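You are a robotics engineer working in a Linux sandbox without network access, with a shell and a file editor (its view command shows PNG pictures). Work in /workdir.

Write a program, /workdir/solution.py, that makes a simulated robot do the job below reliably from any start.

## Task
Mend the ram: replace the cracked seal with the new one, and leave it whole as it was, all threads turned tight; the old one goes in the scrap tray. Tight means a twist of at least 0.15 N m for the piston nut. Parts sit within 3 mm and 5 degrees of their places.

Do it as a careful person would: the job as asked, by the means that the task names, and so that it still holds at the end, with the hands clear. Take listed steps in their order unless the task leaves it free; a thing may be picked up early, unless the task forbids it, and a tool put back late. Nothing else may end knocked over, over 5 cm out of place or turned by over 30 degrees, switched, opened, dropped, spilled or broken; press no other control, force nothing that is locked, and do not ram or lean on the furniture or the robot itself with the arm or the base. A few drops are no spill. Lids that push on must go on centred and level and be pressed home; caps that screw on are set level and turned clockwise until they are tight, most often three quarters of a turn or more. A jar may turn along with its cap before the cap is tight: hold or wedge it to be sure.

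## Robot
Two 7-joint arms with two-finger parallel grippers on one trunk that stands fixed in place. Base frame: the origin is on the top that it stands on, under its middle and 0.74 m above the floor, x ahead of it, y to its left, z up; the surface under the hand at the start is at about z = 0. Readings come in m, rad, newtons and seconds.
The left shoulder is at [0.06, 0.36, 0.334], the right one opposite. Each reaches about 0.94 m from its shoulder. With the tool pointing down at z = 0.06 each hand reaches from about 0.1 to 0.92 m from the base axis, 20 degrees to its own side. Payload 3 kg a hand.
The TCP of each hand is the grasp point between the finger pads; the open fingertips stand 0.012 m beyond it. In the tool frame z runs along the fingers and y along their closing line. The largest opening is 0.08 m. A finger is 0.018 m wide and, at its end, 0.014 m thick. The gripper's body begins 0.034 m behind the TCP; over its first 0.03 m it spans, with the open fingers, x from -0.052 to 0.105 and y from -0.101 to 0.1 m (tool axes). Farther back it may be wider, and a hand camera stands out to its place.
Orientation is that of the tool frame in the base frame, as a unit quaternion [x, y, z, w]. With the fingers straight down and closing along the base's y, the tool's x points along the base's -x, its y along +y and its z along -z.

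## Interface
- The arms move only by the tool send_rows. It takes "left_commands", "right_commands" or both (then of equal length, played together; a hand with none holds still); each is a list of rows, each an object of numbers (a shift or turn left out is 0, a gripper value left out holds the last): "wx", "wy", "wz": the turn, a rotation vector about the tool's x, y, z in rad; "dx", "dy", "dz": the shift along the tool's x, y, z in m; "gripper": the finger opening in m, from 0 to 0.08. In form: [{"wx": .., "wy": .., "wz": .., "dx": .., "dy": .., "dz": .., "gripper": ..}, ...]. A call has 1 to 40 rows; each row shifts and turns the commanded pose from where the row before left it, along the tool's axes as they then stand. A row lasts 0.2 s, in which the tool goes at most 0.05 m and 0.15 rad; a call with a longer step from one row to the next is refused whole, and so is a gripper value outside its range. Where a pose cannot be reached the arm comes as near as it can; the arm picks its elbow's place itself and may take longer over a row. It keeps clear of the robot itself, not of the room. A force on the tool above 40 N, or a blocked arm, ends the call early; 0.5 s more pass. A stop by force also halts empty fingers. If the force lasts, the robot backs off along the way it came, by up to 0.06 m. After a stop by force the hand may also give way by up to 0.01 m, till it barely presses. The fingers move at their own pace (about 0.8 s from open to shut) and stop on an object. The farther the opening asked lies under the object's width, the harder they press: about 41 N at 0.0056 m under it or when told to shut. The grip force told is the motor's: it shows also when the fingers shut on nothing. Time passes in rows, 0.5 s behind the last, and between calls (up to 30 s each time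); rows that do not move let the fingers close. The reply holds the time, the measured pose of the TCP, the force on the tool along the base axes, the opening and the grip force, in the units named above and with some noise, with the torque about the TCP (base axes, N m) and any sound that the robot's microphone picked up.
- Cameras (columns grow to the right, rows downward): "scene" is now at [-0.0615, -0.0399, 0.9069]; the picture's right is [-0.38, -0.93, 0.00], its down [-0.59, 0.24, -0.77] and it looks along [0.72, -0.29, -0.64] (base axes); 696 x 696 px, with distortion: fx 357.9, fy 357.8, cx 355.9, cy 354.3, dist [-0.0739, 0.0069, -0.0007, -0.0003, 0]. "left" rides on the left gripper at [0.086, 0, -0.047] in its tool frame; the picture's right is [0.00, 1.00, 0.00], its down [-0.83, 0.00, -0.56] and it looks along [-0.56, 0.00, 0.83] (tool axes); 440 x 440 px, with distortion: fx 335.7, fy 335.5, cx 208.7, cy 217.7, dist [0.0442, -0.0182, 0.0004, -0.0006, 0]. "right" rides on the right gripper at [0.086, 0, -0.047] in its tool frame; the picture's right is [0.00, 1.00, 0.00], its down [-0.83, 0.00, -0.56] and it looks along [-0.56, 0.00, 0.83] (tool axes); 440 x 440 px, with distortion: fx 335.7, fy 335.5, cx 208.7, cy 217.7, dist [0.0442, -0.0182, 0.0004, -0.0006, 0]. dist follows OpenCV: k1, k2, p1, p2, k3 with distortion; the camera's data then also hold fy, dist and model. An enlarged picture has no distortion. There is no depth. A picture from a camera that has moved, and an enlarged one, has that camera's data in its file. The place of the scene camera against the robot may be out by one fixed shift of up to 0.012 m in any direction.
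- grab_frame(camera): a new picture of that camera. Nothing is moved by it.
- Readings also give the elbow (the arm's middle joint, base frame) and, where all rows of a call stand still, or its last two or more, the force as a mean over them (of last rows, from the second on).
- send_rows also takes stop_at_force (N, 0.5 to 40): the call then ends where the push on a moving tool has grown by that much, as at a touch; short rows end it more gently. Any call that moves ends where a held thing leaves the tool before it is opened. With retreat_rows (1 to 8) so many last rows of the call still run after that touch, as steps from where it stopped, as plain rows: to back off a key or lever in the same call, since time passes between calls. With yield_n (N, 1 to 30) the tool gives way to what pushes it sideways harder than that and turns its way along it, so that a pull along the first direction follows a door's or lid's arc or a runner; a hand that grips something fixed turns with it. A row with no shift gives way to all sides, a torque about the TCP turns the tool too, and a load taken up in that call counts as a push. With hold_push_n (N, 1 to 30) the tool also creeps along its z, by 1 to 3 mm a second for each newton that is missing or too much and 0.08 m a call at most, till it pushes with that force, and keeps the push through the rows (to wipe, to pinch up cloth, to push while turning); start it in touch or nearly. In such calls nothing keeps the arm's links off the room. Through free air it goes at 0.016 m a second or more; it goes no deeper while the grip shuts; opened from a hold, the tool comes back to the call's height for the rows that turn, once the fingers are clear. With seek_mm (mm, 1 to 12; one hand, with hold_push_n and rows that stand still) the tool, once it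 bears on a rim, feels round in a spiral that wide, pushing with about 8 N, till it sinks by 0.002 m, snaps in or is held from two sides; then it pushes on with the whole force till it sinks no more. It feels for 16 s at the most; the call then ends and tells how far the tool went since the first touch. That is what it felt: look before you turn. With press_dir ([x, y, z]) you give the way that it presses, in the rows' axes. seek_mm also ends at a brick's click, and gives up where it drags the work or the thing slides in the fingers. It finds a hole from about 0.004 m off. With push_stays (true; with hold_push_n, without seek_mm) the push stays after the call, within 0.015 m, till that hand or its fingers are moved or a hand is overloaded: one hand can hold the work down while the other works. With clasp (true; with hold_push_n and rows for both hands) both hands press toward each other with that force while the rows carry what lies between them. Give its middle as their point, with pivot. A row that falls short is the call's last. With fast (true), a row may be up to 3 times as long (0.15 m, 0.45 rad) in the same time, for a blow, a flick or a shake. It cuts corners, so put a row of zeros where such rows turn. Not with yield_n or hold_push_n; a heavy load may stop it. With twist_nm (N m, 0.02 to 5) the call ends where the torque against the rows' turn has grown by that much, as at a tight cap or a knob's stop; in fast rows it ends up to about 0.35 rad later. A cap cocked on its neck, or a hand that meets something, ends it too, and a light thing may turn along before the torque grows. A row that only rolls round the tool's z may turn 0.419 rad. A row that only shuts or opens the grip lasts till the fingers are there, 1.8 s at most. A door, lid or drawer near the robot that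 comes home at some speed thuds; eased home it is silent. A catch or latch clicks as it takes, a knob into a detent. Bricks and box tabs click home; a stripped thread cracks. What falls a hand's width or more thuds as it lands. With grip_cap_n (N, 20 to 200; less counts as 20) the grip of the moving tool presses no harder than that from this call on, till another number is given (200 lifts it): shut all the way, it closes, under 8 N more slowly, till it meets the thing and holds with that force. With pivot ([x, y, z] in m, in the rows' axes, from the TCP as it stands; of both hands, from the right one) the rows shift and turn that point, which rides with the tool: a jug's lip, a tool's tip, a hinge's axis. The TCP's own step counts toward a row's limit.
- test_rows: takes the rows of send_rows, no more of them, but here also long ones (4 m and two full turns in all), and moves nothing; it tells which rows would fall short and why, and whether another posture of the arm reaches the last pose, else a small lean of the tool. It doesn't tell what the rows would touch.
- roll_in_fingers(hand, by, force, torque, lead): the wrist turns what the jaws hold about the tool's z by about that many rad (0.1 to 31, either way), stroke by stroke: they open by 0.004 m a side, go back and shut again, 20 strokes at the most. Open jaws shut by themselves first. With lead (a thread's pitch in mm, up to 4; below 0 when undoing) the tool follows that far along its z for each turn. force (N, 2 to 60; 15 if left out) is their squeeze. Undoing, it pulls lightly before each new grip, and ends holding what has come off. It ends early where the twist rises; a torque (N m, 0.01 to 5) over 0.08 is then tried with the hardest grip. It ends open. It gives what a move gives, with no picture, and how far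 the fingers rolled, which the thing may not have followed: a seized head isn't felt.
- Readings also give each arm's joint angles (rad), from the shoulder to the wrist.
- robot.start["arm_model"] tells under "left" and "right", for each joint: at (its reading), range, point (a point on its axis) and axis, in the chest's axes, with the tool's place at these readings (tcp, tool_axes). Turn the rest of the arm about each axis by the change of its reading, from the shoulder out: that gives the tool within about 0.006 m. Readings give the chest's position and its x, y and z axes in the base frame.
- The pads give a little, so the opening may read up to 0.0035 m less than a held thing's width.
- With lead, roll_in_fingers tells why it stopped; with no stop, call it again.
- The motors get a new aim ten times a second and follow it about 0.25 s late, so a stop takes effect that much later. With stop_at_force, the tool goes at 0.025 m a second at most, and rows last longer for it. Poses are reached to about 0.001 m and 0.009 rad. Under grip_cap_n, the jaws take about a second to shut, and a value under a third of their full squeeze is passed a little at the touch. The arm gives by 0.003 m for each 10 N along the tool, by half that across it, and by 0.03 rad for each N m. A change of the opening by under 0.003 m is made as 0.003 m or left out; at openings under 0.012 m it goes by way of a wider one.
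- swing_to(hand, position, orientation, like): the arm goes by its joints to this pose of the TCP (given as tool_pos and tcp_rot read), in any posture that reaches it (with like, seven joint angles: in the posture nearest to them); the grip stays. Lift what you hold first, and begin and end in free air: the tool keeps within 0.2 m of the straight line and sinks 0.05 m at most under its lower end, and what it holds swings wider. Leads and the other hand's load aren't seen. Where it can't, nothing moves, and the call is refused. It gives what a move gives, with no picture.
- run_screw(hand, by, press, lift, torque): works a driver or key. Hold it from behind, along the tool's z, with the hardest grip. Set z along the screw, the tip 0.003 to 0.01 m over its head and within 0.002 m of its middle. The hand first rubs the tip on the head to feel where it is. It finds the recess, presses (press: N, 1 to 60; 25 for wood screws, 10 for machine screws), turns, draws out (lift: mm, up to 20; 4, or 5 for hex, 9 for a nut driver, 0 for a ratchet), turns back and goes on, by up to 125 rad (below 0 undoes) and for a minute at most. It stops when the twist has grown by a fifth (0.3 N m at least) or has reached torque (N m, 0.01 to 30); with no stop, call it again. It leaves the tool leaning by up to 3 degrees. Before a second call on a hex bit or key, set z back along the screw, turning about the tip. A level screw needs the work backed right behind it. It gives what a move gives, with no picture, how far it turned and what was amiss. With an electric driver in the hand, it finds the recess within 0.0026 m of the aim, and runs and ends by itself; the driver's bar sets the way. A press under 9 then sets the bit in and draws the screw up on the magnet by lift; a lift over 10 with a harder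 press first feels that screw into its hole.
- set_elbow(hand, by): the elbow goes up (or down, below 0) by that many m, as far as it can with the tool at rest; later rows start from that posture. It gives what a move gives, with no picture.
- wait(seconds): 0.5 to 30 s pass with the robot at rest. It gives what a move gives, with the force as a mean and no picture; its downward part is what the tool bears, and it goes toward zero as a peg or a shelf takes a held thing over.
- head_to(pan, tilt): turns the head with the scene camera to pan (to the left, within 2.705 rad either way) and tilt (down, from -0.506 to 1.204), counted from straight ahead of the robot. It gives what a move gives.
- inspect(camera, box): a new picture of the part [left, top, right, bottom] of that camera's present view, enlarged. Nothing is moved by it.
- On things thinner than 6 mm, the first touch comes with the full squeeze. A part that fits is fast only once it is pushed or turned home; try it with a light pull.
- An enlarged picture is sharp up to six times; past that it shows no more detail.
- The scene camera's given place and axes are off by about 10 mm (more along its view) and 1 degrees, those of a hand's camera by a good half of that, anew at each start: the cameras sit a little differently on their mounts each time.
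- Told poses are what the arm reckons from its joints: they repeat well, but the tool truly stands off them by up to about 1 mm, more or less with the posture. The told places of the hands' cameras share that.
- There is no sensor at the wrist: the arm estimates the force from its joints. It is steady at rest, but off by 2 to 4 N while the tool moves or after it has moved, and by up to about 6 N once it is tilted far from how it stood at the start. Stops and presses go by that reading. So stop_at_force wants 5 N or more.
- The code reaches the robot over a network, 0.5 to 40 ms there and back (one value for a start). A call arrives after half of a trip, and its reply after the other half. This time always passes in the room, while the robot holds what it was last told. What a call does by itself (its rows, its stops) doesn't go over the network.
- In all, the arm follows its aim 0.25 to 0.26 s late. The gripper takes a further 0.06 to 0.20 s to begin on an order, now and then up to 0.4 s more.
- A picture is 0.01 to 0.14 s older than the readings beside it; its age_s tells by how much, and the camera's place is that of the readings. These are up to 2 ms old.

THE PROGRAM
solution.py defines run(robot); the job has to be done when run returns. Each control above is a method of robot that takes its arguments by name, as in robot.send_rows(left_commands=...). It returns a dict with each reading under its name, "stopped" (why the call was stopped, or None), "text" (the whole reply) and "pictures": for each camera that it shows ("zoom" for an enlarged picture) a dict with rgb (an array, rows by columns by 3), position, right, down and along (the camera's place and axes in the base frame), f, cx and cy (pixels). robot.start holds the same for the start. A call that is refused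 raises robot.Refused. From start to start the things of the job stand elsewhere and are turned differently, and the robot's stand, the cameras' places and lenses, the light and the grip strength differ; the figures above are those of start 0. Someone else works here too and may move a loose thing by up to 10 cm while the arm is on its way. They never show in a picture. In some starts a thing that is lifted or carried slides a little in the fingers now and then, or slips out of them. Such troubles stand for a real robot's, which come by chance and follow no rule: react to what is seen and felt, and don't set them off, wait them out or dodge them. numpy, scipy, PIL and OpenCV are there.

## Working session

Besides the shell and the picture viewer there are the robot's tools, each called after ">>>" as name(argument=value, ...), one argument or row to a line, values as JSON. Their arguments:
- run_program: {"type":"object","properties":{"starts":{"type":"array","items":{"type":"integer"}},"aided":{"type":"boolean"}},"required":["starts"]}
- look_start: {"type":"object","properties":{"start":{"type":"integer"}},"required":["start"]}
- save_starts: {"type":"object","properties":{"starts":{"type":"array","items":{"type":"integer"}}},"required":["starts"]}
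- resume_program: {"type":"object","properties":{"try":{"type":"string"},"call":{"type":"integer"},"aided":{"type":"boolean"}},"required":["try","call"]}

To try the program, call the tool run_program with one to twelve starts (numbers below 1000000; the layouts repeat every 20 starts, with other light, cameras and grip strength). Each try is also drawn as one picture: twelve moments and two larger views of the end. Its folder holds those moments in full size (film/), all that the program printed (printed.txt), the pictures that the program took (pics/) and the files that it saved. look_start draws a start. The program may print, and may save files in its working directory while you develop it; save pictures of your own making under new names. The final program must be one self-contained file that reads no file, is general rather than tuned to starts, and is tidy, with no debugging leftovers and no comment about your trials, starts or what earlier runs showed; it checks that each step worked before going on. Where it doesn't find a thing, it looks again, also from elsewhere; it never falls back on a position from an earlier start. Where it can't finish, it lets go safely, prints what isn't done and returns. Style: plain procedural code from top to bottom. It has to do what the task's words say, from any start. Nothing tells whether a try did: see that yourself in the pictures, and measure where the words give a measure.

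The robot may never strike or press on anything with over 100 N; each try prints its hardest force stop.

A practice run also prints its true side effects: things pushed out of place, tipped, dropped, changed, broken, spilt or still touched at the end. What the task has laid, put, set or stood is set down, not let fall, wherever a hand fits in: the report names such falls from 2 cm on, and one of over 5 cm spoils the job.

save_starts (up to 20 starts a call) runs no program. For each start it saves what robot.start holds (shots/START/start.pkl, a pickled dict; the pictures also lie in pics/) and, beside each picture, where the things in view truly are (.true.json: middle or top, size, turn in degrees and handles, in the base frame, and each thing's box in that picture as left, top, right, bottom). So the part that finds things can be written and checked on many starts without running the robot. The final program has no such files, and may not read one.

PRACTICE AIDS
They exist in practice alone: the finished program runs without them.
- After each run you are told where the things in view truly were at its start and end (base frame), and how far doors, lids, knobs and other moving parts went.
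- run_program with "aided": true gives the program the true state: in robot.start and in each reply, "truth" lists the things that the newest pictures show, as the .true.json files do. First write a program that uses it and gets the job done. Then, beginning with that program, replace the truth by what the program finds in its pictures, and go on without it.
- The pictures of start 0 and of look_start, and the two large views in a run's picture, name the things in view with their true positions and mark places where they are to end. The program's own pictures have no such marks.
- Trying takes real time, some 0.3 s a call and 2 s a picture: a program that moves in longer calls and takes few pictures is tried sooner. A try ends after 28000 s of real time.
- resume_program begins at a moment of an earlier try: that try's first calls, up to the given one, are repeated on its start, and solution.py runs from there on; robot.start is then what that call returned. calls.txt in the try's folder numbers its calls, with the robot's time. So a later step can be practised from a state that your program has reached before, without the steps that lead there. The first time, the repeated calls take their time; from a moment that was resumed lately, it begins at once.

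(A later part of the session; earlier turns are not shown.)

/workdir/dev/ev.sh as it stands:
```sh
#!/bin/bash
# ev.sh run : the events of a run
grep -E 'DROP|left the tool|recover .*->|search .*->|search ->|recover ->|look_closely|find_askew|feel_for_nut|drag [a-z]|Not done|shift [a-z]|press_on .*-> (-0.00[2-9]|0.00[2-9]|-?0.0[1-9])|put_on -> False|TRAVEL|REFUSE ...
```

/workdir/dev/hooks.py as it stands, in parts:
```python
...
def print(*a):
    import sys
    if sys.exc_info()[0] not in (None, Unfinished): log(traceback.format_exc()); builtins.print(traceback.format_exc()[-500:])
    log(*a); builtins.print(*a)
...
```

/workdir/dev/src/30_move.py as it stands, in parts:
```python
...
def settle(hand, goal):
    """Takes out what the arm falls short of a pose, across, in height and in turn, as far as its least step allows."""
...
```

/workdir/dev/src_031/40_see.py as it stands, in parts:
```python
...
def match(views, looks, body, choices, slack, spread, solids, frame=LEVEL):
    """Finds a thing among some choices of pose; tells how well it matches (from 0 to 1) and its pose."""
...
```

>>> run_program(
  starts=[240,241,242,243,245,246,247,249,250,252,255,259],
  aided=true,
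)

```text
start 240: the program ran to its end; ended at 2245 s after 1104 calls; force stops 0; side effects: ram nut on the floor; picture: runs/034_start240/film.png
truly, at the start (base frame, m): piston body middle [0.55, -0.06, 0.083], turned 0.0 degrees; guide ring middle [0.55, -0.06, 0.072], turned 0.0 degrees; new seal middle [0.52, -0.183, 0.005], turned -76.0 degrees; backing ring middle [0.55, -0.06, 0.095], turned 0.0 degrees; guide ring middle [0.55, -0.06, 0.102], turned 0.0 degrees; piston plate middle [0.55, -0.06, 0.112], turned 0.0 degrees; buffer ring middle [0.55, -0.06, 0.121], turned 0.0 degrees; cushion sleeve middle [0.55, -0.06, 0.135], turned 0.0 degrees; thick washer middle [0.55, -0.06, 0.148], turned 0.0 degrees; piston nut middle [0.55, -0.06, 0.157], turned 0.0 degrees; cracked seal middle [0.55, -0.06, 0.087], turned 0.0 degrees; ram scrap top [0.828, -0.108, 0.004], turned 26.0 degrees; leaflet middle [0.569, 0.271, 0.133], turned 18.0 degrees
truly, at the end (base frame, m): piston body middle [0.55, -0.06, 0.083], turned 0.0 degrees; guide ring middle [0.55, -0.061, 0.072], turned 0.0 degrees; backing ring middle [0.55, -0.061, 0.079], turned 0.0 degrees; new seal middle [0.55, -0.061, 0.087], turned -47.0 degrees; backing ring middle [0.55, -0.06, 0.095], turned 51.0 degrees; guide ring middle [0.55, -0.06, 0.102], turned 47.0 degrees; piston plate middle [0.55, -0.06, 0.112], turned 168.0 degrees; buffer ring middle [0.55, -0.06, 0.121], turned 45.0 degrees; cushion sleeve middle [0.55, -0.06, 0.136], turned -15.0 degrees; thick washer middle [0.55, -0.06, 0.148], turned 90.0 degrees; piston nut middle [2.538, 0.932, -0.729], turned -125.0 degrees; cracked seal middle [0.829, -0.11, 0.009], turned 79.0 degrees; ram scrap top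 [0.828, -0.108, 0.004], turned 26.0 degrees
Not done: the piston nut is not to be found. Not on the rod: piston nut. The cracked seal is in the scrap tray.

start 241: the program ran to its end; ended at 1701 s after 912 calls; force stops 0; side effects: none; picture: runs/034_start241/film.png
truly, at the start (base frame, m): piston body middle [0.29, -0.2, 0.083], turned -90.0 degrees; guide ring middle [0.29, -0.2, 0.072], turned -90.0 degrees; new seal middle [0.349, -0.018, 0.013], turned 162.0 degrees; backing ring middle [0.29, -0.2, 0.095], turned -90.0 degrees; guide ring middle [0.29, -0.2, 0.102], turned -90.0 degrees; piston plate middle [0.29, -0.2, 0.112], turned -90.0 degrees; buffer ring middle [0.29, -0.2, 0.121], turned -90.0 degrees; cushion sleeve middle [0.29, -0.2, 0.135], turned -90.0 degrees; thick washer middle [0.29, -0.2, 0.148], turned -90.0 degrees; piston nut middle [0.29, -0.2, 0.157], turned -90.0 degrees; cracked seal middle [0.29, -0.2, 0.087], turned -90.0 degrees; ram scrap top [0.345, -0.538, 0.004], turned -103.0 degrees; leaflet middle [0.605, -0.112, 0.133], turned -81.0 degrees; scrap tray middle [0.345, -0.538, 0.016], turned -103.0 degrees; seal block middle [0.295, -0.016, 0.008], turned -76.0 degrees
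truly, at the end (base frame, m): piston body middle [0.29, -0.2, 0.083], turned -90.0 degrees; guide ring middle [0.291, -0.2, 0.072], turned -89.0 degrees; backing ring middle [0.29, -0.2, 0.079], turned -96.0 degrees; new seal middle [0.291, -0.2, 0.087], turned 155.0 degrees; backing ring middle [0.29, -0.199, 0.095], turned -86.0 degrees; guide ring middle [0.29, -0.2, 0.102], turned -136.0 degrees; piston plate middle [0.29, -0.2, 0.111], turned -61.0 degrees; buffer ring middle [0.29, -0.2, 0.121], turned -61.0 degrees; cushion sleeve middle [0.29, -0.2, 0.135], turned -174.0 degrees; thick washer middle [0.29, -0.2, 0.148], turned -73.0 degrees; piston nut middle [0.29, -0.2, 0.157], turned -108.0 degrees; cracked seal middle [0.359, -0.541, 0.009], turned -126.0 degrees; ram scrap top [0.345, -0.538, 0.004], turned -103.0 degrees
The ram is whole again, with the new seal; the cracked one lies in the scrap tray.

start 242: the program ran to its end; ended at 1310 s after 693 calls; force stops 0; side effects: none; picture: runs/034_start242/film.png
truly, at the start (base frame, m): new seal middle [0.294, 0.126, 0.005], turned 64.0 degrees; guide ring middle [0.29, 0.0, 0.102], turned -90.0 degrees; piston plate middle [0.29, 0.0, 0.112], turned -90.0 degrees; buffer ring middle [0.29, 0.0, 0.121], turned -90.0 degrees; thick washer middle [0.29, 0.0, 0.148], turned -90.0 degrees; piston nut middle [0.29, 0.0, 0.157], turned -90.0 degrees; cracked seal middle [0.29, 0.0, 0.087], turned -90.0 degrees; ram scrap top [0.282, -0.245, 0.004], turned -78.0 degrees; leaflet middle [0.615, 0.119, 0.133], turned -88.0 degrees; ram tube middle [0.66, -0.44, 0.049], turned 0.0 degrees
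truly, at the end (base frame, m): piston body middle [0.29, 0.0, 0.083], turned -91.0 degrees; guide ring middle [0.29, 0.0, 0.072], turned -91.0 degrees; backing ring middle [0.29, 0.0, 0.079], turned -91.0 degrees; new seal middle [0.29, 0.0, 0.087], turned 33.0 degrees; backing ring middle [0.289, 0.0, 0.095], turned 169.0 degrees; guide ring middle [0.29, 0.0, 0.102], turned -104.0 degrees; piston plate middle [0.29, 0.0, 0.111], turned -106.0 degrees; buffer ring middle [0.29, 0.0, 0.121], turned -91.0 degrees; cushion sleeve middle [0.29, 0.0, 0.135], turned -76.0 degrees; thick washer middle [0.29, 0.0, 0.148], turned -32.0 degrees; piston nut middle [0.29, 0.0, 0.157], turned -112.0 degrees; cracked seal middle [0.282, -0.244, 0.009], turned -29.0 degrees; ram scrap top [0.282, -0.245, 0.004], turned -78.0 degrees; piston middle [0.21, -1.04, 0.036], turned -90.0 degrees; piston middle [0.21, -1.08, 0.036], turned -90.0 degrees; piston middle [0.25, -1.06, 0.036], turned -90.0 degrees
The ram is whole again, with the new seal; the cracked one lies in the scrap tray.

start 243: the program ran to its end; ended at 1437 s after 754 calls; force stops 0; side effects: none; picture: runs/034_start243/film.png
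truly, at the start (base frame, m): new seal middle [0.259, 0.074, 0.013], turned 70.0 degrees; backing ring middle [0.29, -0.2, 0.095], turned -90.0 degrees; guide ring middle [0.29, -0.2, 0.102], turned -90.0 degrees; piston plate middle [0.29, -0.2, 0.112], turned -90.0 degrees; buffer ring middle [0.29, -0.2, 0.121], turned -90.0 degrees; cushion sleeve middle [0.29, -0.2, 0.135], turned -90.0 degrees; thick washer middle [0.29, -0.2, 0.148], turned -90.0 degrees; piston nut middle [0.29, -0.2, 0.157], turned -90.0 degrees; cracked seal middle [0.29, -0.2, 0.087], turned -90.0 degrees; ram scrap top [0.274, -0.544, 0.004], turned -85.0 degrees; leaflet middle [0.546, -0.072, 0.133], turned -83.0 degrees; scrap tray middle [0.274, -0.544, 0.016], turned -85.0 degrees
truly, at the end (base frame, m): piston body middle [0.29, -0.2, 0.083], turned -90.0 degrees; guide ring middle [0.289, -0.2, 0.072], turned -90.0 degrees; backing ring middle [0.289, -0.2, 0.079], turned -90.0 degrees; new seal middle [0.29, -0.2, 0.087], turned 99.0 degrees; backing ring middle [0.289, -0.2, 0.095], turned 7.0 degrees; guide ring middle [0.29, -0.2, 0.102], turned -135.0 degrees; piston plate middle [0.29, -0.2, 0.111], turned -1.0 degrees; buffer ring middle [0.29, -0.2, 0.121], turned -101.0 degrees; cushion sleeve middle [0.29, -0.2, 0.135], turned 89.0 degrees; thick washer middle [0.29, -0.2, 0.148], turned -119.0 degrees; piston nut middle [0.29, -0.2, 0.157], turned -111.0 degrees; cracked seal middle [0.283, -0.544, 0.009], turned 172.0 degrees; ram scrap top [0.274, -0.544, 0.004], turned -85.0 degrees
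The ram is whole again, with the new seal; the cracked one lies in the scrap tray.

start 245: the program ran to its end; ended at 1864 s after 991 calls; force stops 0; side effects: none; picture: runs/034_start245/film.png
truly, at the start (base frame, m): piston body middle [0.29, -0.2, 0.083], turned -90.0 degrees; guide ring middle [0.29, -0.2, 0.072], turned -90.0 degrees; new seal middle [0.354, -0.066, 0.005], turned -140.0 degrees; backing ring middle [0.29, -0.2, 0.095], turned -90.0 degrees; guide ring middle [0.29, -0.2, 0.102], turned -90.0 degrees; piston plate middle [0.29, -0.2, 0.112], turned -90.0 degrees; buffer ring middle [0.29, -0.2, 0.121], turned -90.0 degrees; cushion sleeve middle [0.29, -0.2, 0.135], turned -90.0 degrees; thick washer middle [0.29, -0.2, 0.148], turned -90.0 degrees; piston nut middle [0.29, -0.2, 0.157], turned -90.0 degrees; cracked seal middle [0.29, -0.2, 0.087], turned -90.0 degrees; ram scrap top [0.407, -0.482, 0.004], turned -66.0 degrees; scrap tray middle [0.407, -0.482, 0.016], turned -66.0 degrees; leaflet middle [0.59, -0.112, 0.133], turned -85.0 degrees
truly, at the end (base frame, m): piston body middle [0.29, -0.2, 0.083], turned -89.0 degrees; guide ring middle [0.29, -0.2, 0.072], turned -88.0 degrees; backing ring middle [0.289, -0.2, 0.079], turned -87.0 degrees; new seal middle [0.29, -0.199, 0.087], turned -94.0 degrees; backing ring middle [0.289, -0.2, 0.095], turned 175.0 degrees; guide ring middle [0.29, -0.2, 0.102], turned 129.0 degrees; piston plate middle [0.29, -0.2, 0.111], turned -117.0 degrees; buffer ring middle [0.29, -0.2, 0.121], turned -61.0 degrees; cushion sleeve middle [0.29, -0.2, 0.135], turned 147.0 degrees; thick washer middle [0.29, -0.2, 0.148], turned -95.0 degrees; piston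 nut middle [0.29, -0.2, 0.157], turned 66.0 degrees; cracked seal middle [0.417, -0.478, 0.009], turned 147.0 degrees; ram scrap top [0.407, -0.483, 0.004], turned -67.0 degrees
The ram is whole again, with the new seal; the cracked one lies in the scrap tray.

start 246: the program ran to its end; ended at 1978 s after 1059 calls; force stops 0; side effects: none; picture: runs/034_start246/film.png
truly, at the start (base frame, m): piston body middle [0.55, -0.06, 0.083], turned 0.0 degrees; guide ring middle [0.55, -0.06, 0.072], turned 0.0 degrees; backing ring middle [0.55, -0.06, 0.079], turned 0.0 degrees; new seal middle [0.609, -0.008, 0.015], turned -148.0 degrees; backing ring middle [0.55, -0.06, 0.095], turned 0.0 degrees; guide ring middle [0.55, -0.06, 0.102], turned 0.0 degrees; piston plate middle [0.55, -0.06, 0.112], turned 0.0 degrees; buffer ring middle [0.55, -0.06, 0.121], turned 0.0 degrees; cushion sleeve middle [0.55, -0.06, 0.135], turned 0.0 degrees; thick washer middle [0.55, -0.06, 0.148], turned 0.0 degrees; piston nut middle [0.55, -0.06, 0.157], turned 0.0 degrees; cracked seal middle [0.55, -0.06, 0.087], turned 0.0 degrees; ram scrap top [0.794, -0.205, 0.004], turned -20.0 degrees; leaflet middle [0.562, 0.226, 0.133], turned -18.0 degrees; seal block middle [0.389, -0.22, 0.008], turned -30.0 degrees
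truly, at the end (base frame, m): piston body middle [0.55, -0.06, 0.083], turned -1.0 degrees; guide ring middle [0.55, -0.06, 0.072], turned -1.0 degrees; backing ring middle [0.55, -0.06, 0.079], turned -1.0 degrees; new seal middle [0.55, -0.06, 0.087], turned -133.0 degrees; backing ring middle [0.55, -0.06, 0.095], turned -65.0 degrees; guide ring middle [0.55, -0.06, 0.102], turned 33.0 degrees; piston plate middle [0.55, -0.06, 0.111], turned 42.0 degrees; buffer ring middle [0.55, -0.06, 0.121], turned 128.0 degrees; cushion sleeve middle [0.55, -0.06, 0.135], turned 13.0 degrees; thick washer middle [0.55, -0.06, 0.148], turned 13.0 degrees; piston nut middle [0.55, -0.06, 0.157], turned 159.0 degrees; cracked seal middle [0.793, -0.206, 0.009], turned -8.0 degrees; ram scrap top [0.794, -0.205, 0.004], turned -20.0 degrees
The ram is whole again, with the new seal; the cracked one lies in the scrap tray.

start 247: the program ran to its end; ended at 1584 s after 899 calls; force stops 0; side effects: none; picture: runs/034_start247/film.png
truly, at the start (base frame, m): new seal middle [0.172, -0.012, 0.016], turned -97.0 degrees; guide ring middle [0.19, -0.15, 0.102], turned -90.0 degrees; piston plate middle [0.19, -0.15, 0.112], turned -90.0 degrees; buffer ring middle [0.19, -0.15, 0.121], turned -90.0 degrees; thick washer middle [0.19, -0.15, 0.148], turned -90.0 degrees; piston nut middle [0.19, -0.15, 0.157], turned -90.0 degrees; cracked seal middle [0.19, -0.15, 0.087], turned -90.0 degrees; ram scrap top [0.276, -0.37, 0.004], turned -123.0 degrees; leaflet middle [0.546, -0.188, 0.133], turned -99.0 degrees; ram tube middle [0.56, -0.59, 0.049], turned 0.0 degrees
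truly, at the end (base frame, m): piston body middle [0.19, -0.15, 0.083], turned -91.0 degrees; guide ring middle [0.19, -0.15, 0.072], turned -91.0 degrees; backing ring middle [0.19, -0.15, 0.079], turned -91.0 degrees; new seal middle [0.19, -0.151, 0.087], turned -94.0 degrees; backing ring middle [0.19, -0.151, 0.095], turned -91.0 degrees; guide ring middle [0.191, -0.15, 0.102], turned -36.0 degrees; piston plate middle [0.19, -0.15, 0.111], turned -74.0 degrees; buffer ring middle [0.19, -0.15, 0.121], turned -46.0 degrees; cushion sleeve middle [0.19, -0.15, 0.135], turned -61.0 degrees; thick washer middle [0.19, -0.15, 0.148], turned -18.0 degrees; piston nut middle [0.19, -0.15, 0.157], turned 11.0 degrees; cracked seal middle [0.273, -0.369, 0.009], turned 109.0 degrees; ram scrap top [0.276, -0.37, 0.004], turned -123.0 degrees
The ram is whole again, with the new seal; the cracked one lies in the scrap tray.

start 249: the program ran to its end; ended at 1669 s after 951 calls; force stops 0; side effects: none; picture: runs/034_start249/film.png
truly, at the start (base frame, m): new seal middle [0.374, -0.245, 0.005], turned 160.0 degrees; guide ring middle [0.29, -0.2, 0.102], turned -90.0 degrees; piston plate middle [0.29, -0.2, 0.112], turned -90.0 degrees; buffer ring middle [0.29, -0.2, 0.121], turned -90.0 degrees; thick washer middle [0.29, -0.2, 0.148], turned -90.0 degrees; piston nut middle [0.29, -0.2, 0.157], turned -90.0 degrees; cracked seal middle [0.29, -0.2, 0.087], turned -90.0 degrees; ram scrap top [0.336, -0.391, 0.004], turned -55.0 degrees; leaflet middle [0.554, -0.237, 0.133], turned -91.0 degrees; seal block middle [0.268, -0.025, 0.008], turned -52.0 degrees; scrap tray middle [0.336, -0.391, 0.016], turned -55.0 degrees
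truly, at the end (base frame, m): new seal middle [0.29, -0.2, 0.087], turned -179.0 degrees; guide ring middle [0.29, -0.2, 0.102], turned -54.0 degrees; piston plate middle [0.29, -0.2, 0.111], turned -120.0 degrees; buffer ring middle [0.29, -0.2, 0.121], turned -62.0 degrees; thick washer middle [0.29, -0.2, 0.148], turned -75.0 degrees; piston nut middle [0.29, -0.2, 0.157], turned 69.0 degrees; cracked seal middle [0.335, -0.39, 0.009], turned -170.0 degrees; ram scrap top [0.336, -0.391, 0.004], turned -55.0 degrees
The ram is whole again, with the new seal; the cracked one lies in the scrap tray.

start 250: the program ran to its end; ended at 1548 s after 824 calls; force stops 0; side effects: none; picture: runs/034_start250/film.png
truly, at the start (base frame, m): guide ring middle [0.29, -0.2, 0.072], turned -90.0 degrees; new seal middle [0.246, 0.005, 0.014], turned 107.0 degrees; guide ring middle [0.29, -0.2, 0.102], turned -90.0 degrees; piston plate middle [0.29, -0.2, 0.112], turned -90.0 degrees; buffer ring middle [0.29, -0.2, 0.121], turned -90.0 degrees; cushion sleeve middle [0.29, -0.2, 0.135], turned -90.0 degrees; thick washer middle [0.29, -0.2, 0.148], turned -90.0 degrees; piston nut middle [0.29, -0.2, 0.157], turned -90.0 degrees; cracked seal middle [0.29, -0.2, 0.087], turned -90.0 degrees; ram scrap top [0.393, -0.556, 0.004], turned -119.0 degrees; leaflet middle [0.508, -0.026, 0.133], turned -94.0 degrees; scrap tray middle [0.393, -0.556, 0.016], turned -119.0 degrees; ram tube middle [0.659, -0.64, 0.049], turned 0.0 degrees; seal block middle [0.283, -0.031, 0.008], turned -103.0 degrees
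truly, at the end (base frame, m): piston body middle [0.29, -0.2, 0.083], turned -89.0 degrees; guide ring middle [0.29, -0.2, 0.072], turned -89.0 degrees; backing ring middle [0.29, -0.2, 0.079], turned -89.0 degrees; new seal middle [0.29, -0.2, 0.087], turned 173.0 degrees; backing ring middle [0.289, -0.2, 0.095], turned 50.0 degrees; guide ring middle [0.29, -0.199, 0.102], turned -152.0 degrees; piston plate middle [0.29, -0.2, 0.111], turned 90.0 degrees; buffer ring middle [0.29, -0.2, 0.121], turned -89.0 degrees; cushion sleeve middle [0.29, -0.2, 0.135], turned 14.0 degrees; thick washer middle [0.29, -0.2, 0.148], turned -92.0 degrees; piston nut middle [0.29, -0.2, 0.157], turned -108.0 degrees; cracked seal middle [0.402, -0.563, 0.009], turned 72.0 degrees; ram scrap top [0.393, -0.556, 0.004], turned -119.0 degrees
The ram is whole again, with the new seal; the cracked one lies in the scrap tray.

start 252: the program ran to its end; ended at 1561 s after 809 calls; force stops 0; side effects: none; picture: runs/034_start252/film.png
truly, at the start (base frame, m): piston body middle [0.55, -0.06, 0.083], turned 0.0 degrees; guide ring middle [0.55, -0.06, 0.072], turned 0.0 degrees; backing ring middle [0.55, -0.06, 0.079], turned 0.0 degrees; new seal middle [0.558, -0.199, 0.005], turned 169.0 degrees; backing ring middle [0.55, -0.06, 0.095], turned 0.0 degrees; guide ring middle [0.55, -0.06, 0.102], turned 0.0 degrees; piston plate middle [0.55, -0.06, 0.112], turned 0.0 degrees; buffer ring middle [0.55, -0.06, 0.121], turned 0.0 degrees; cushion sleeve middle [0.55, -0.06, 0.135], turned 0.0 degrees; thick washer middle [0.55, -0.06, 0.148], turned 0.0 degrees; piston nut middle [0.55, -0.06, 0.157], turned 0.0 degrees; cracked seal middle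 [0.55, -0.06, 0.087], turned 0.0 degrees; ram scrap top [0.878, -0.137, 0.004], turned 0.0 degrees; leaflet middle [0.424, 0.242, 0.133], turned 17.0 degrees; seal block middle [0.319, -0.023, 0.008], turned -14.0 degrees
truly, at the end (base frame, m): piston body middle [0.55, -0.06, 0.083], turned 0.0 degrees; guide ring middle [0.551, -0.06, 0.072], turned -1.0 degrees; backing ring middle [0.551, -0.06, 0.079], turned -1.0 degrees; new seal middle [0.55, -0.061, 0.087], turned -145.0 degrees; backing ring middle [0.55, -0.06, 0.095], turned 7.0 degrees; guide ring middle [0.55, -0.06, 0.102], turned -166.0 degrees; piston plate middle [0.55, -0.06, 0.111], turned -30.0 degrees; buffer ring middle [0.55, -0.06, 0.121], turned 164.0 degrees; cushion sleeve middle [0.55, -0.06, 0.135], turned 13.0 degrees; thick washer middle [0.55, -0.06, 0.148], turned -3.0 degrees; piston nut middle [0.55, -0.06, 0.157], turned 159.0 degrees; cracked seal middle [0.85, -0.135, 0.009], turned 143.0 degrees; ram scrap top [0.878, -0.137, 0.004], turned 0.0 degrees
The ram is whole again, with the new seal; the cracked one lies in the scrap tray.

start 255: the program ran to its end; ended at 1748 s after 931 calls; force stops 0; side effects: none; picture: runs/034_start255/film.png
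truly, at the start (base frame, m): piston body middle [0.55, -0.06, 0.083], turned 0.0 degrees; guide ring middle [0.55, -0.06, 0.072], turned 0.0 degrees; backing ring middle [0.55, -0.06, 0.079], turned 0.0 degrees; new seal middle [0.447, -0.028, 0.005], turned 3.0 degrees; backing ring middle [0.55, -0.06, 0.095], turned 0.0 degrees; guide ring middle [0.55, -0.06, 0.102], turned 0.0 degrees; piston plate middle [0.55, -0.06, 0.112], turned 0.0 degrees; buffer ring middle [0.55, -0.06, 0.121], turned 0.0 degrees; cushion sleeve middle [0.55, -0.06, 0.135], turned 0.0 degrees; thick washer middle [0.55, -0.06, 0.148], turned 0.0 degrees; piston nut middle [0.55, -0.06, 0.157], turned 0.0 degrees; cracked seal middle [0.55, -0.06, 0.087], turned 0.0 degrees; ram scrap top [0.823, -0.002, 0.004], turned -29.0 degrees; leaflet middle [0.475, 0.172, 0.133], turned 10.0 degrees
truly, at the end (base frame, m): piston body middle [0.55, -0.06, 0.083], turned 0.0 degrees; guide ring middle [0.55, -0.06, 0.072], turned -1.0 degrees; backing ring middle [0.55, -0.061, 0.079], turned 0.0 degrees; new seal middle [0.55, -0.06, 0.087], turned 16.0 degrees; backing ring middle [0.55, -0.06, 0.095], turned -3.0 degrees; guide ring middle [0.55, -0.06, 0.102], turned 87.0 degrees; piston plate middle [0.55, -0.06, 0.111], turned -15.0 degrees; buffer ring middle [0.55, -0.06, 0.121], turned -16.0 degrees; cushion sleeve middle [0.55, -0.06, 0.135], turned 103.0 degrees; thick washer middle [0.55, -0.06, 0.148], turned -2.0 degrees; piston nut middle [0.55, -0.06, 0.157], turned -21.0 degrees; cracked seal middle [0.824, -0.001, 0.009], turned -158.0 degrees; ram scrap top [0.823, -0.002, 0.004], turned -29.0 degrees
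The ram is whole again, with the new seal; the cracked one lies in the scrap tray.

start 259: the program ran to its end; ended at 1650 s after 860 calls; force stops 0; side effects: none; picture: runs/034_start259/film.png
truly, at the start (base frame, m): piston body middle [0.55, -0.06, 0.083], turned 0.0 degrees; guide ring middle [0.55, -0.06, 0.072], turned 0.0 degrees; backing ring middle [0.55, -0.06, 0.079], turned 0.0 degrees; new seal middle [0.474, 0.031, 0.005], turned 92.0 degrees; backing ring middle [0.55, -0.06, 0.095], turned 0.0 degrees; guide ring middle [0.55, -0.06, 0.102], turned 0.0 degrees; piston plate middle [0.55, -0.06, 0.112], turned 0.0 degrees; buffer ring middle [0.55, -0.06, 0.121], turned 0.0 degrees; cushion sleeve middle [0.55, -0.06, 0.135], turned 0.0 degrees; thick washer middle [0.55, -0.06, 0.148], turned 0.0 degrees; piston nut middle [0.55, -0.06, 0.157], turned 0.0 degrees; cracked seal middle [0.55, -0.06, 0.087], turned 0.0 degrees; ram scrap top [0.814, -0.135, 0.004], turned -35.0 degrees; leaflet middle [0.394, 0.204, 0.133], turned 1.0 degrees
truly, at the end (base frame, m): piston body middle [0.55, -0.06, 0.083], turned -6.0 degrees; guide ring middle [0.55, -0.06, 0.072], turned -6.0 degrees; backing ring middle [0.55, -0.06, 0.079], turned -5.0 degrees; new seal middle [0.55, -0.061, 0.087], turned 63.0 degrees; backing ring middle [0.55, -0.06, 0.095], turned -162.0 degrees; guide ring middle [0.55, -0.059, 0.102], turned -116.0 degrees; piston plate middle [0.55, -0.06, 0.111], turned 180.0 degrees; buffer ring middle [0.55, -0.06, 0.121], turned 56.0 degrees; cushion sleeve middle [0.55, -0.06, 0.135], turned 13.0 degrees; thick washer middle [0.55, -0.06, 0.148], turned -18.0 degrees; piston nut middle [0.55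, -0.06, 0.157], turned -18.0 degrees; cracked seal middle [0.813, -0.134, 0.009], turned -9.0 degrees; ram scrap top [0.814, -0.135, 0.004], turned -35.0 degrees
The ram is whole again, with the new seal; the cracked one lies in the scrap tray.
```

```bash
cd /workdir && dev/ev.sh 034_start240 170; python - <<'E'
import glob, ast, re, numpy as np
for run in ('032','034'):
    res={}
    for f in glob.glob(f'runs/{run}_*/settle.txt'):
        for l in open(f):
            m=re.match(r'(\S+) (\S+) (\S+) (\S+) (.*)',l)
            e=np.array(ast.literal_eval(m.group(5)))
            res.setdefault(m.group(2),[]).append((len(e)-1,np.hypot(*e[-1,:2]),abs(e[-1,2]),e[-1,3]))
    for k,v in res.items():
        v=np.array(v); print(run,k,len(v),'moves',v[:,0].mean().round(2),'xy',np.percentile(v[:,1],[50,90,99,100]).round(2),'z',np.percentile(v[:,2],[50,90,99,100]).round(2),'rot',np.percentile(v[:,3],[50,90,99,100]).round(1))
E
```

```text
[110.1] look_closely new seal [0.521 -0.183 0.005 ] -> (0.949 ([0.520 -0.183 0.005] tilt0)) TRUE [0.52, -0.183, 0.005] y-76.0 t0
[319.3] DROP over rod piston nut [0.003 0.001 0. ] TRUE [0.85, 0.037, 0.011] y163.0 t103
[333.2] feel_for_nut <left c0.0 az90 l0 [0.551 -0.059 0.165]> ([0.551 -0.059 0. ] tilt0) -> False
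[354.2] look_closely piston nut [0.845 0.034 0.007 ] -> (0.861 ([0.850 0.036 0.011 ] tilt103)) TRUE [0.85, 0.037, 0.011] y163.0 t103
[354.2] recover -> None TRUE [0.85, 0.037, 0.011] y163.0 t103
[455.1] DROP over rod piston plate [-0.002 0.001 0. ] TRUE [0.55, -0.06, 0.112] y4.0 t0
[472.1] recover -> None TRUE [0.55, -0.06, 0.112] y4.0 t0
[521.9] DROP over rod guide ring [-0.010 0.002 0. ] TRUE [0.545, -0.06, 0.107] y-10.0 t15
[544.5] find_askew guide ring -> ([0.546 -0.060 0.106] tilt13) TRUE [0.545, -0.06, 0.107] y-10.0 t15
[544.5] recover -> None TRUE [0.545, -0.06, 0.107] y-10.0 t15
[544.5] shift guide ring @263
[621.2] DROP over rod backing ring [0.007 -0.007 0. ] TRUE [0.554, -0.066, 0.105] y4.0 t28
[644.8] find_askew backing ring -> ([0.554 -0.065 0.107] tilt28) TRUE [0.554, -0.066, 0.105] y4.0 t28
[644.8] recover -> None TRUE [0.554, -0.066, 0.105] y4.0 t28
[644.8] shift backing ring @317
[740.5] DROP over rod cracked seal [-0.006 0.000 0. ] TRUE [0.555, -0.056, 0.106] y-6.0 t30
[749.7] find_askew cracked seal -> ([0.554 -0.056 0.107] tilt29) TRUE [0.555, -0.056, 0.106] y-6.0 t30
[749.7] recover -> None TRUE [0.555, -0.056, 0.106] y-6.0 t30
[749.7] shift cracked seal @375
[847.9] DROP over tray
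[878.0] look_closely cracked seal [0.840 -0.098 0.007 ] -> (0.938 ([0.835 -0.098 0.009] tilt1)) TRUE [0.835, -0.098, 0.009] y68.0 t0
[878.0] recover -> None TRUE [0.835, -0.098, 0.009] y68.0 t0
[1012.2] DROP over rod guide ring [0.003 0.005 0. ] TRUE [0.55, -0.06, 0.102] y47.0 t0
[1014.5] put_on -> False TRUE [0.55, -0.06, 0.102] y47.0 t0
[1037.4] find_askew guide ring -> None TRUE [0.55, -0.06, 0.102] y47.0 t0
[1068.4] recover -> None TRUE [0.55, -0.06, 0.102] y47.0 t0
[1197.7] look_closely thick washer [0.318 -0.079 0.007 ] -> (0.950 ([0.322 -0.076 0.002] tilt0)) TRUE [0.322, -0.077, 0.003] y30.0 t0
[1197.7] recover -> None TRUE [0.322, -0.077, 0.003] y30.0 t0
[1197.7] pick -> None TRUE [0.322, -0.077, 0.003] y30.0 t0
[1229.6] shift piston nut (left 0.000) @688
[1279.3] DROP over rod piston nut [0.002 -0.002 0. ] TRUE [2.207, -1.033, -0.619] y-128.0 t97
[1281.4] put_on -> False TRUE [3.075, 0.778, -0.72] y146.0 t86
[1295.1] feel_for_nut <left c0.1 az90 l0 [0.551 -0.06 0.165]> ([0.551 -0.06 0. ] tilt0) -> False
[1314.5] look_closely piston nut [0.564 -0.088 0.007] -> (0.610 ([0.612 -0.103 0.007 ] tilt180)) TRUE [2.538, 0.932, -0.729] y-125.0 t103
[1328.2] look_closely piston nut [0.520 -0.185 0.007 ] -> (0.364 ([0.487 -0.114 0.007 ] tilt180)) TRUE [2.538, 0.932, -0.729] y-125.0 t103
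[1341.8] look_closely piston nut [0.778 -0.137 0.007 ] -> (0.000 None) TRUE [2.538, 0.932, -0.729] y-125.0 t103
[1355.0] look_closely piston nut [0.872 -0.077 0.007] -> (0.000 None) TRUE [2.538, 0.932, -0.729] y-125.0 t103
[1377.9] look_closely piston nut [0.592 -0.057 0.007 ] -> (0.506 ([0.585 -0.043 0.007 ] tilt180)) TRUE [2.538, 0.932, -0.729] y-125.0 t103
[1402.3] look_closely piston nut [0.678 -0.067 0.007 ] -> (0.226 ([0.629 -0.063 0.022 ] tilt103)) TRUE [2.538, 0.932, -0.729] y-125.0 t103
[1412.4] look_closely piston nut [0.552 -0.062 0. ] -> (0.586 ([0.576 -0.077 0.045] tilt178)) TRUE [2.538, 0.932, -0.729] y-125.0 t103
[1448.0] look_closely piston nut [0.494 -0.141 0.007 ] -> (0.546 ([0.487 -0.105 0.007 ] tilt0)) TRUE [2.538, 0.932, -0.729] y-125.0 t103
[1502.3] look_closely piston nut [0.732 0.121 0.007 ] -> (0.000 None) TRUE [2.538, 0.932, -0.729] y-125.0 t103
[1517.9] look_closely piston nut [0.828 -0.015 0.007 ] -> (0.000 None) TRUE [2.538, 0.932, -0.729] y-125.0 t103
[1553.1] look_closely piston nut [0.269 0.006 0.012] -> (0.661 ([0.268 -0.001 0.021] tilt103)) TRUE [2.538, 0.932, -0.729] y-125.0 t103
[1624.7] look_closely piston nut [0.402 -0.455 0.010] -> (0.640 ([0.404 -0.456 0.011] tilt103)) TRUE [2.538, 0.932, -0.729] y-125.0 t103
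[1662.8] look_closely piston nut [1.195 -0.062 0.014 ] -> (0.000 None) TRUE [2.538, 0.932, -0.729] y-125.0 t103
[1691.8] look_closely piston nut [0.696 0.461 0.007 ] -> (0.525 ([0.656 0.490 0.007 ] tilt180)) TRUE [2.538, 0.932, -0.729] y-125.0 t103
[1733.9] look_closely piston nut [0.152 -0.230 0.010] -> (0.000 None) TRUE [2.538, 0.932, -0.729] y-125.0 t103
[1760.9] look_closely piston nut [0.062 0.270 0.007 ] -> (0.686 ([0.060 0.271 0.007 ] tilt180)) TRUE [2.538, 0.932, -0.729] y-125.0 t103
[1807.1] look_closely piston nut [0.215 -0.514 0.010] -> (0.651 ([0.194 -0.477 0.021] tilt103)) TRUE [2.538, 0.932, -0.729] y-125.0 t103
[1859.4] look_closely piston nut [0.229 -0.403 0.007 ] -> (0.690 ([0.217 -0.447 0.010] tilt103)) TRUE [2.538, 0.932, -0.729] y-125.0 t103
[1888.0] look_closely piston nut [0.857 0.247 0.010] -> (0.397 ([0.794 0.250 0.007 ] tilt0)) TRUE [2.538, 0.932, -0.729] y-125.0 t103
[1953.6] look_closely piston nut [0.919 0.466 0.010] -> (0.522 ([0.884 0.483 0.007 ] tilt0)) TRUE [2.538, 0.932, -0.729] y-125.0 t103
[2023.2] look_closely piston nut [0.859 -0.479 0.012] -> (0.534 ([0.831 -0.485 0.007 ] tilt180)) TRUE [2.538, 0.932, -0.729] y-125.0 t103
[2086.6] look_closely piston nut [0.499 0.365 0.010] -> (0.257 ([0.535 0.365 0.007 ] tilt180)) TRUE [2.538, 0.932, -0.729] y-125.0 t103
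[2144.4] look_closely piston nut [1.012 -0.453 0.010] -> (0.670 ([1.037 -0.451 0.010] tilt103)) TRUE [2.538, 0.932, -0.729] y-125.0 t103
[2230.2] look_closely piston nut [0.824 0.377 0.010] -> (0.610 ([0.775 0.376 0.021] tilt103)) TRUE [2.538, 0.932, -0.729] y-125.0 t103
[2242.3] Not done: the piston nut is not to be found. Not on the rod: piston nut. The cracked seal is in the scrap tray.
032 close_on 232 moves 3.21 xy [0.36 0.78 1.03 1.08] z [0.2  0.6  0.93 1.04] rot [ 5.2  8.4 11.3 13. ]
032 pull_off 12 moves 3.83 xy [0.45 0.77 0.87 0.89] z [0.45 0.86 0.93 0.94] rot [4.7 6.1 8.5 8.8]
032 line_up 169 moves 3.78 xy [0.41 0.88 1.26 1.44] z [0.24 0.62 0.9  1.01] rot [ 4.6  9.1 11.7 13.5]
032 press_on 168 moves 0.86 xy [0.3  0.53 0.91 0.98] z [0.1  0.54 0.78 0.8 ] rot [0.  2.8 8.3 8.4]
034 close_on 336 moves 1.19 xy [0.37 0.54 0.73 1.34] z [0.27 0.46 0.59 1.09] rot [ 4.8  7.9  9.9 13. ]
034 press_on 191 moves 0.92 xy [0.3  0.45 0.54 0.6 ] z [0.   0.38 0.59 0.63] rot [0.  2.6 9.3 9.4]
034 pull_off 23 moves 1.61 xy [0.4  0.52 0.66 0.69] z [0.16 0.46 0.56 0.56] rot [4.6 6.3 7.3 7.5]
034 line_up 156 moves 1.04 xy [0.36 0.5  0.66 0.75] z [0.21 0.44 0.51 0.6 ] rot [3.7 6.4 8.5 8.6]
```

```bash
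cd /workdir && for f in runs/034_*/tighten.txt; do echo $f; python - $f <<'E'
import sys,re,ast
rows=[]
for l in open(sys.argv[1]):
    m=re.match(r'(\S+) (\S+) (\[.*\]) (\S+) (\S+)',l); rows.append((ast.literal_eval(m.group(3))[2],m.group(4)))
print('   ',' '.join(f'{t:.2f}/{o}' for t,o in rows[-9:]))
E
done; ls start0 start0/pics; ls *.png 2>/dev/null | head -50
```

```text
runs/034_start241/tighten.txt
    -0.08/open -0.25/0.0185 0.16/0.0185 0.21/0.0189 0.07/0.0198 -0.24/open
runs/034_start242/tighten.txt
    -0.07/open 0.01/0.0182 0.34/0.0186 0.54/0.0186 0.43/0.0192 0.36/0.0198 0.01/open
runs/034_start243/tighten.txt
    -0.07/open -0.11/0.0185 0.43/0.0185 0.47/0.0185 0.50/0.019 0.43/0.0198 -0.02/open
runs/034_start245/tighten.txt
    0.02/open 0.10/0.0183 0.36/0.0183 0.53/0.0183 0.56/0.0187 0.52/0.0195 0.03/open
runs/034_start246/tighten.txt
    0.16/open 0.27/0.0185 0.58/0.0185 0.87/0.0185 0.73/0.0191 0.56/0.0198 0.14/open
runs/034_start247/tighten.txt
    -0.08/open -0.28/0.0184 0.28/0.0184 0.38/0.0187 0.12/0.0194 0.13/0.0202 -0.17/open
runs/034_start249/tighten.txt
    0.13/open 0.02/0.0185 0.48/0.0185 0.61/0.0187 0.67/0.0193 0.37/0.0199 0.01/open
runs/034_start250/tighten.txt
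    -0.08/open -0.03/0.0185 0.57/0.0187 0.40/0.019 0.46/0.0197 0.12/open
runs/034_start252/tighten.txt
    0.09/open 0.15/0.0184 0.43/0.0185 0.48/0.0187 0.51/0.0193 0.40/0.0199 -0.03/open
runs/034_start255/tighten.txt
    0.07/open 0.07/0.0183 0.56/0.0183 0.71/0.0187 0.63/0.0191 0.60/0.0199 0.14/open
runs/034_start259/tighten.txt
    -0.16/open -0.10/0.0186 0.42/0.0186 0.30/0.0192 0.24/0.0197 -0.03/open
start0:
pics

start0/pics:
000_left.json
000_left.png
000_right.json
000_right.png
000_scene.json
000_scene.png
```

View /workdir/start0/pics/000_scene.png

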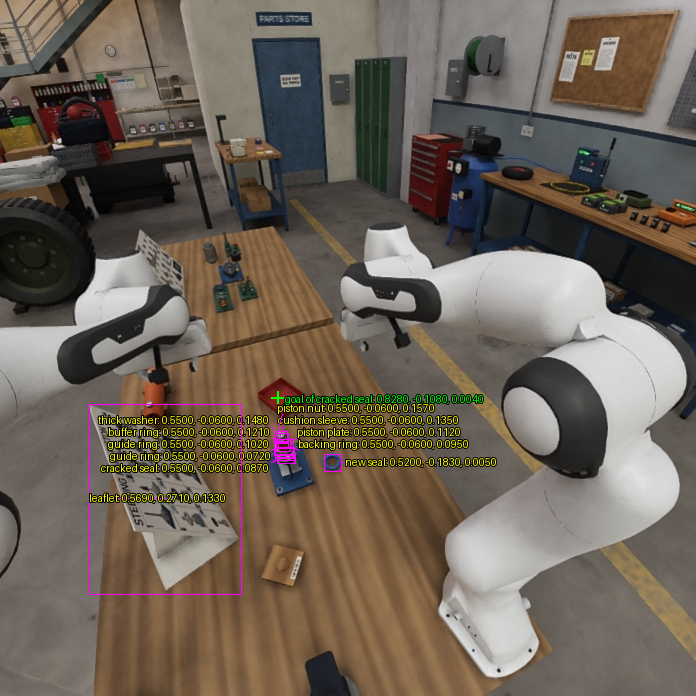

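```bash
cd /workdir && ls; find . -iname '*leaf*' -not -path './runs/*' | head; find /tmp -maxdepth 2 -iname '*leaf*' 2>/dev/null | head; ls runs | head -20; ls runs/001*/pics 2>/dev/null | head -40
```

```text
dev
ds
mont.py
pics
pk.py
runs
shots
solution.py
start0
v
002_start1
003_start18
004_start0
005_start0
006_start0
007_start0
008_start2
009_start0
010_start0
011_start0
012_start0
013_start0
014_start0
014_start4
014_start7
015_start1
015_start10
015_start11
015_start2
015_start3
```

```bash
cd /workdir && ls -la v | head -60; ls runs/002_start1 runs/002_start1/pics runs/003_start18/pics; ls pics | head
```

```text
total 18604
drwxr-xr-x 2 agent agent    4096 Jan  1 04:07 .
drwxr-xr-x 9 agent agent    4096 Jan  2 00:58 ..
-rw-r--r-- 1 agent agent  886196 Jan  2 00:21 a.png
-rw-r--r-- 1 agent agent 4918581 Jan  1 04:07 all0.png
-rw-r--r-- 1 agent agent  233612 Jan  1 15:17 b.png
-rw-r--r-- 1 agent agent 2557847 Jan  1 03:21 scenes0.png
-rw-r--r-- 1 agent agent 2738492 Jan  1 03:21 scenes1.png
-rw-r--r-- 1 agent agent 2723659 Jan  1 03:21 scenes2.png
-rw-r--r-- 1 agent agent 2581208 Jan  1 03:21 scenes3.png
-rw-r--r-- 1 agent agent 2387011 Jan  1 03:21 scenes4.png
runs/002_start1:
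pics

runs/002_start1/pics:
000_left.json
000_left.png
000_right.json
000_right.png
000_scene.json
000_scene.png

runs/003_start18/pics:
000_left.json
000_left.png
000_right.json
000_right.png
000_scene.json
000_scene.png
001_zoom.json
001_zoom.png
002_zoom.json
002_zoom.png
003_zoom.json
003_zoom.png
004_zoom.json
004_zoom.png
005_zoom.json
005_zoom.png
006_zoom.json
006_zoom.png
007_right.json
007_right.png
010_left.json
010_left.png
013_left.json
013_left.png
014_zoom.json
014_zoom.png
```

```bash
cd /workdir && python - <<'E'
from PIL import Image
import glob
fs=sorted(glob.glob('runs/003_start18/pics/*zoom.png'))
ims=[Image.open(f).convert('RGB') for f in fs]
print([(f[-12:],i.size) for f,i in zip(fs,ims)])
W=520
m=Image.new('RGB',(W*4,W*2))
for k,i in enumerate(ims):
    i=i.copy(); i.thumbnail((W,W)); m.paste(i,((k%4)*W,(k//4)*W))
m.save('v/leaflet_zooms.png')
E
```

```text
[('001_zoom.png', (696, 696)), ('002_zoom.png', (696, 696)), ('003_zoom.png', (696, 696)), ('004_zoom.png', (696, 696)), ('005_zoom.png', (696, 696)), ('006_zoom.png', (696, 696)), ('014_zoom.png', (440, 440))]
```

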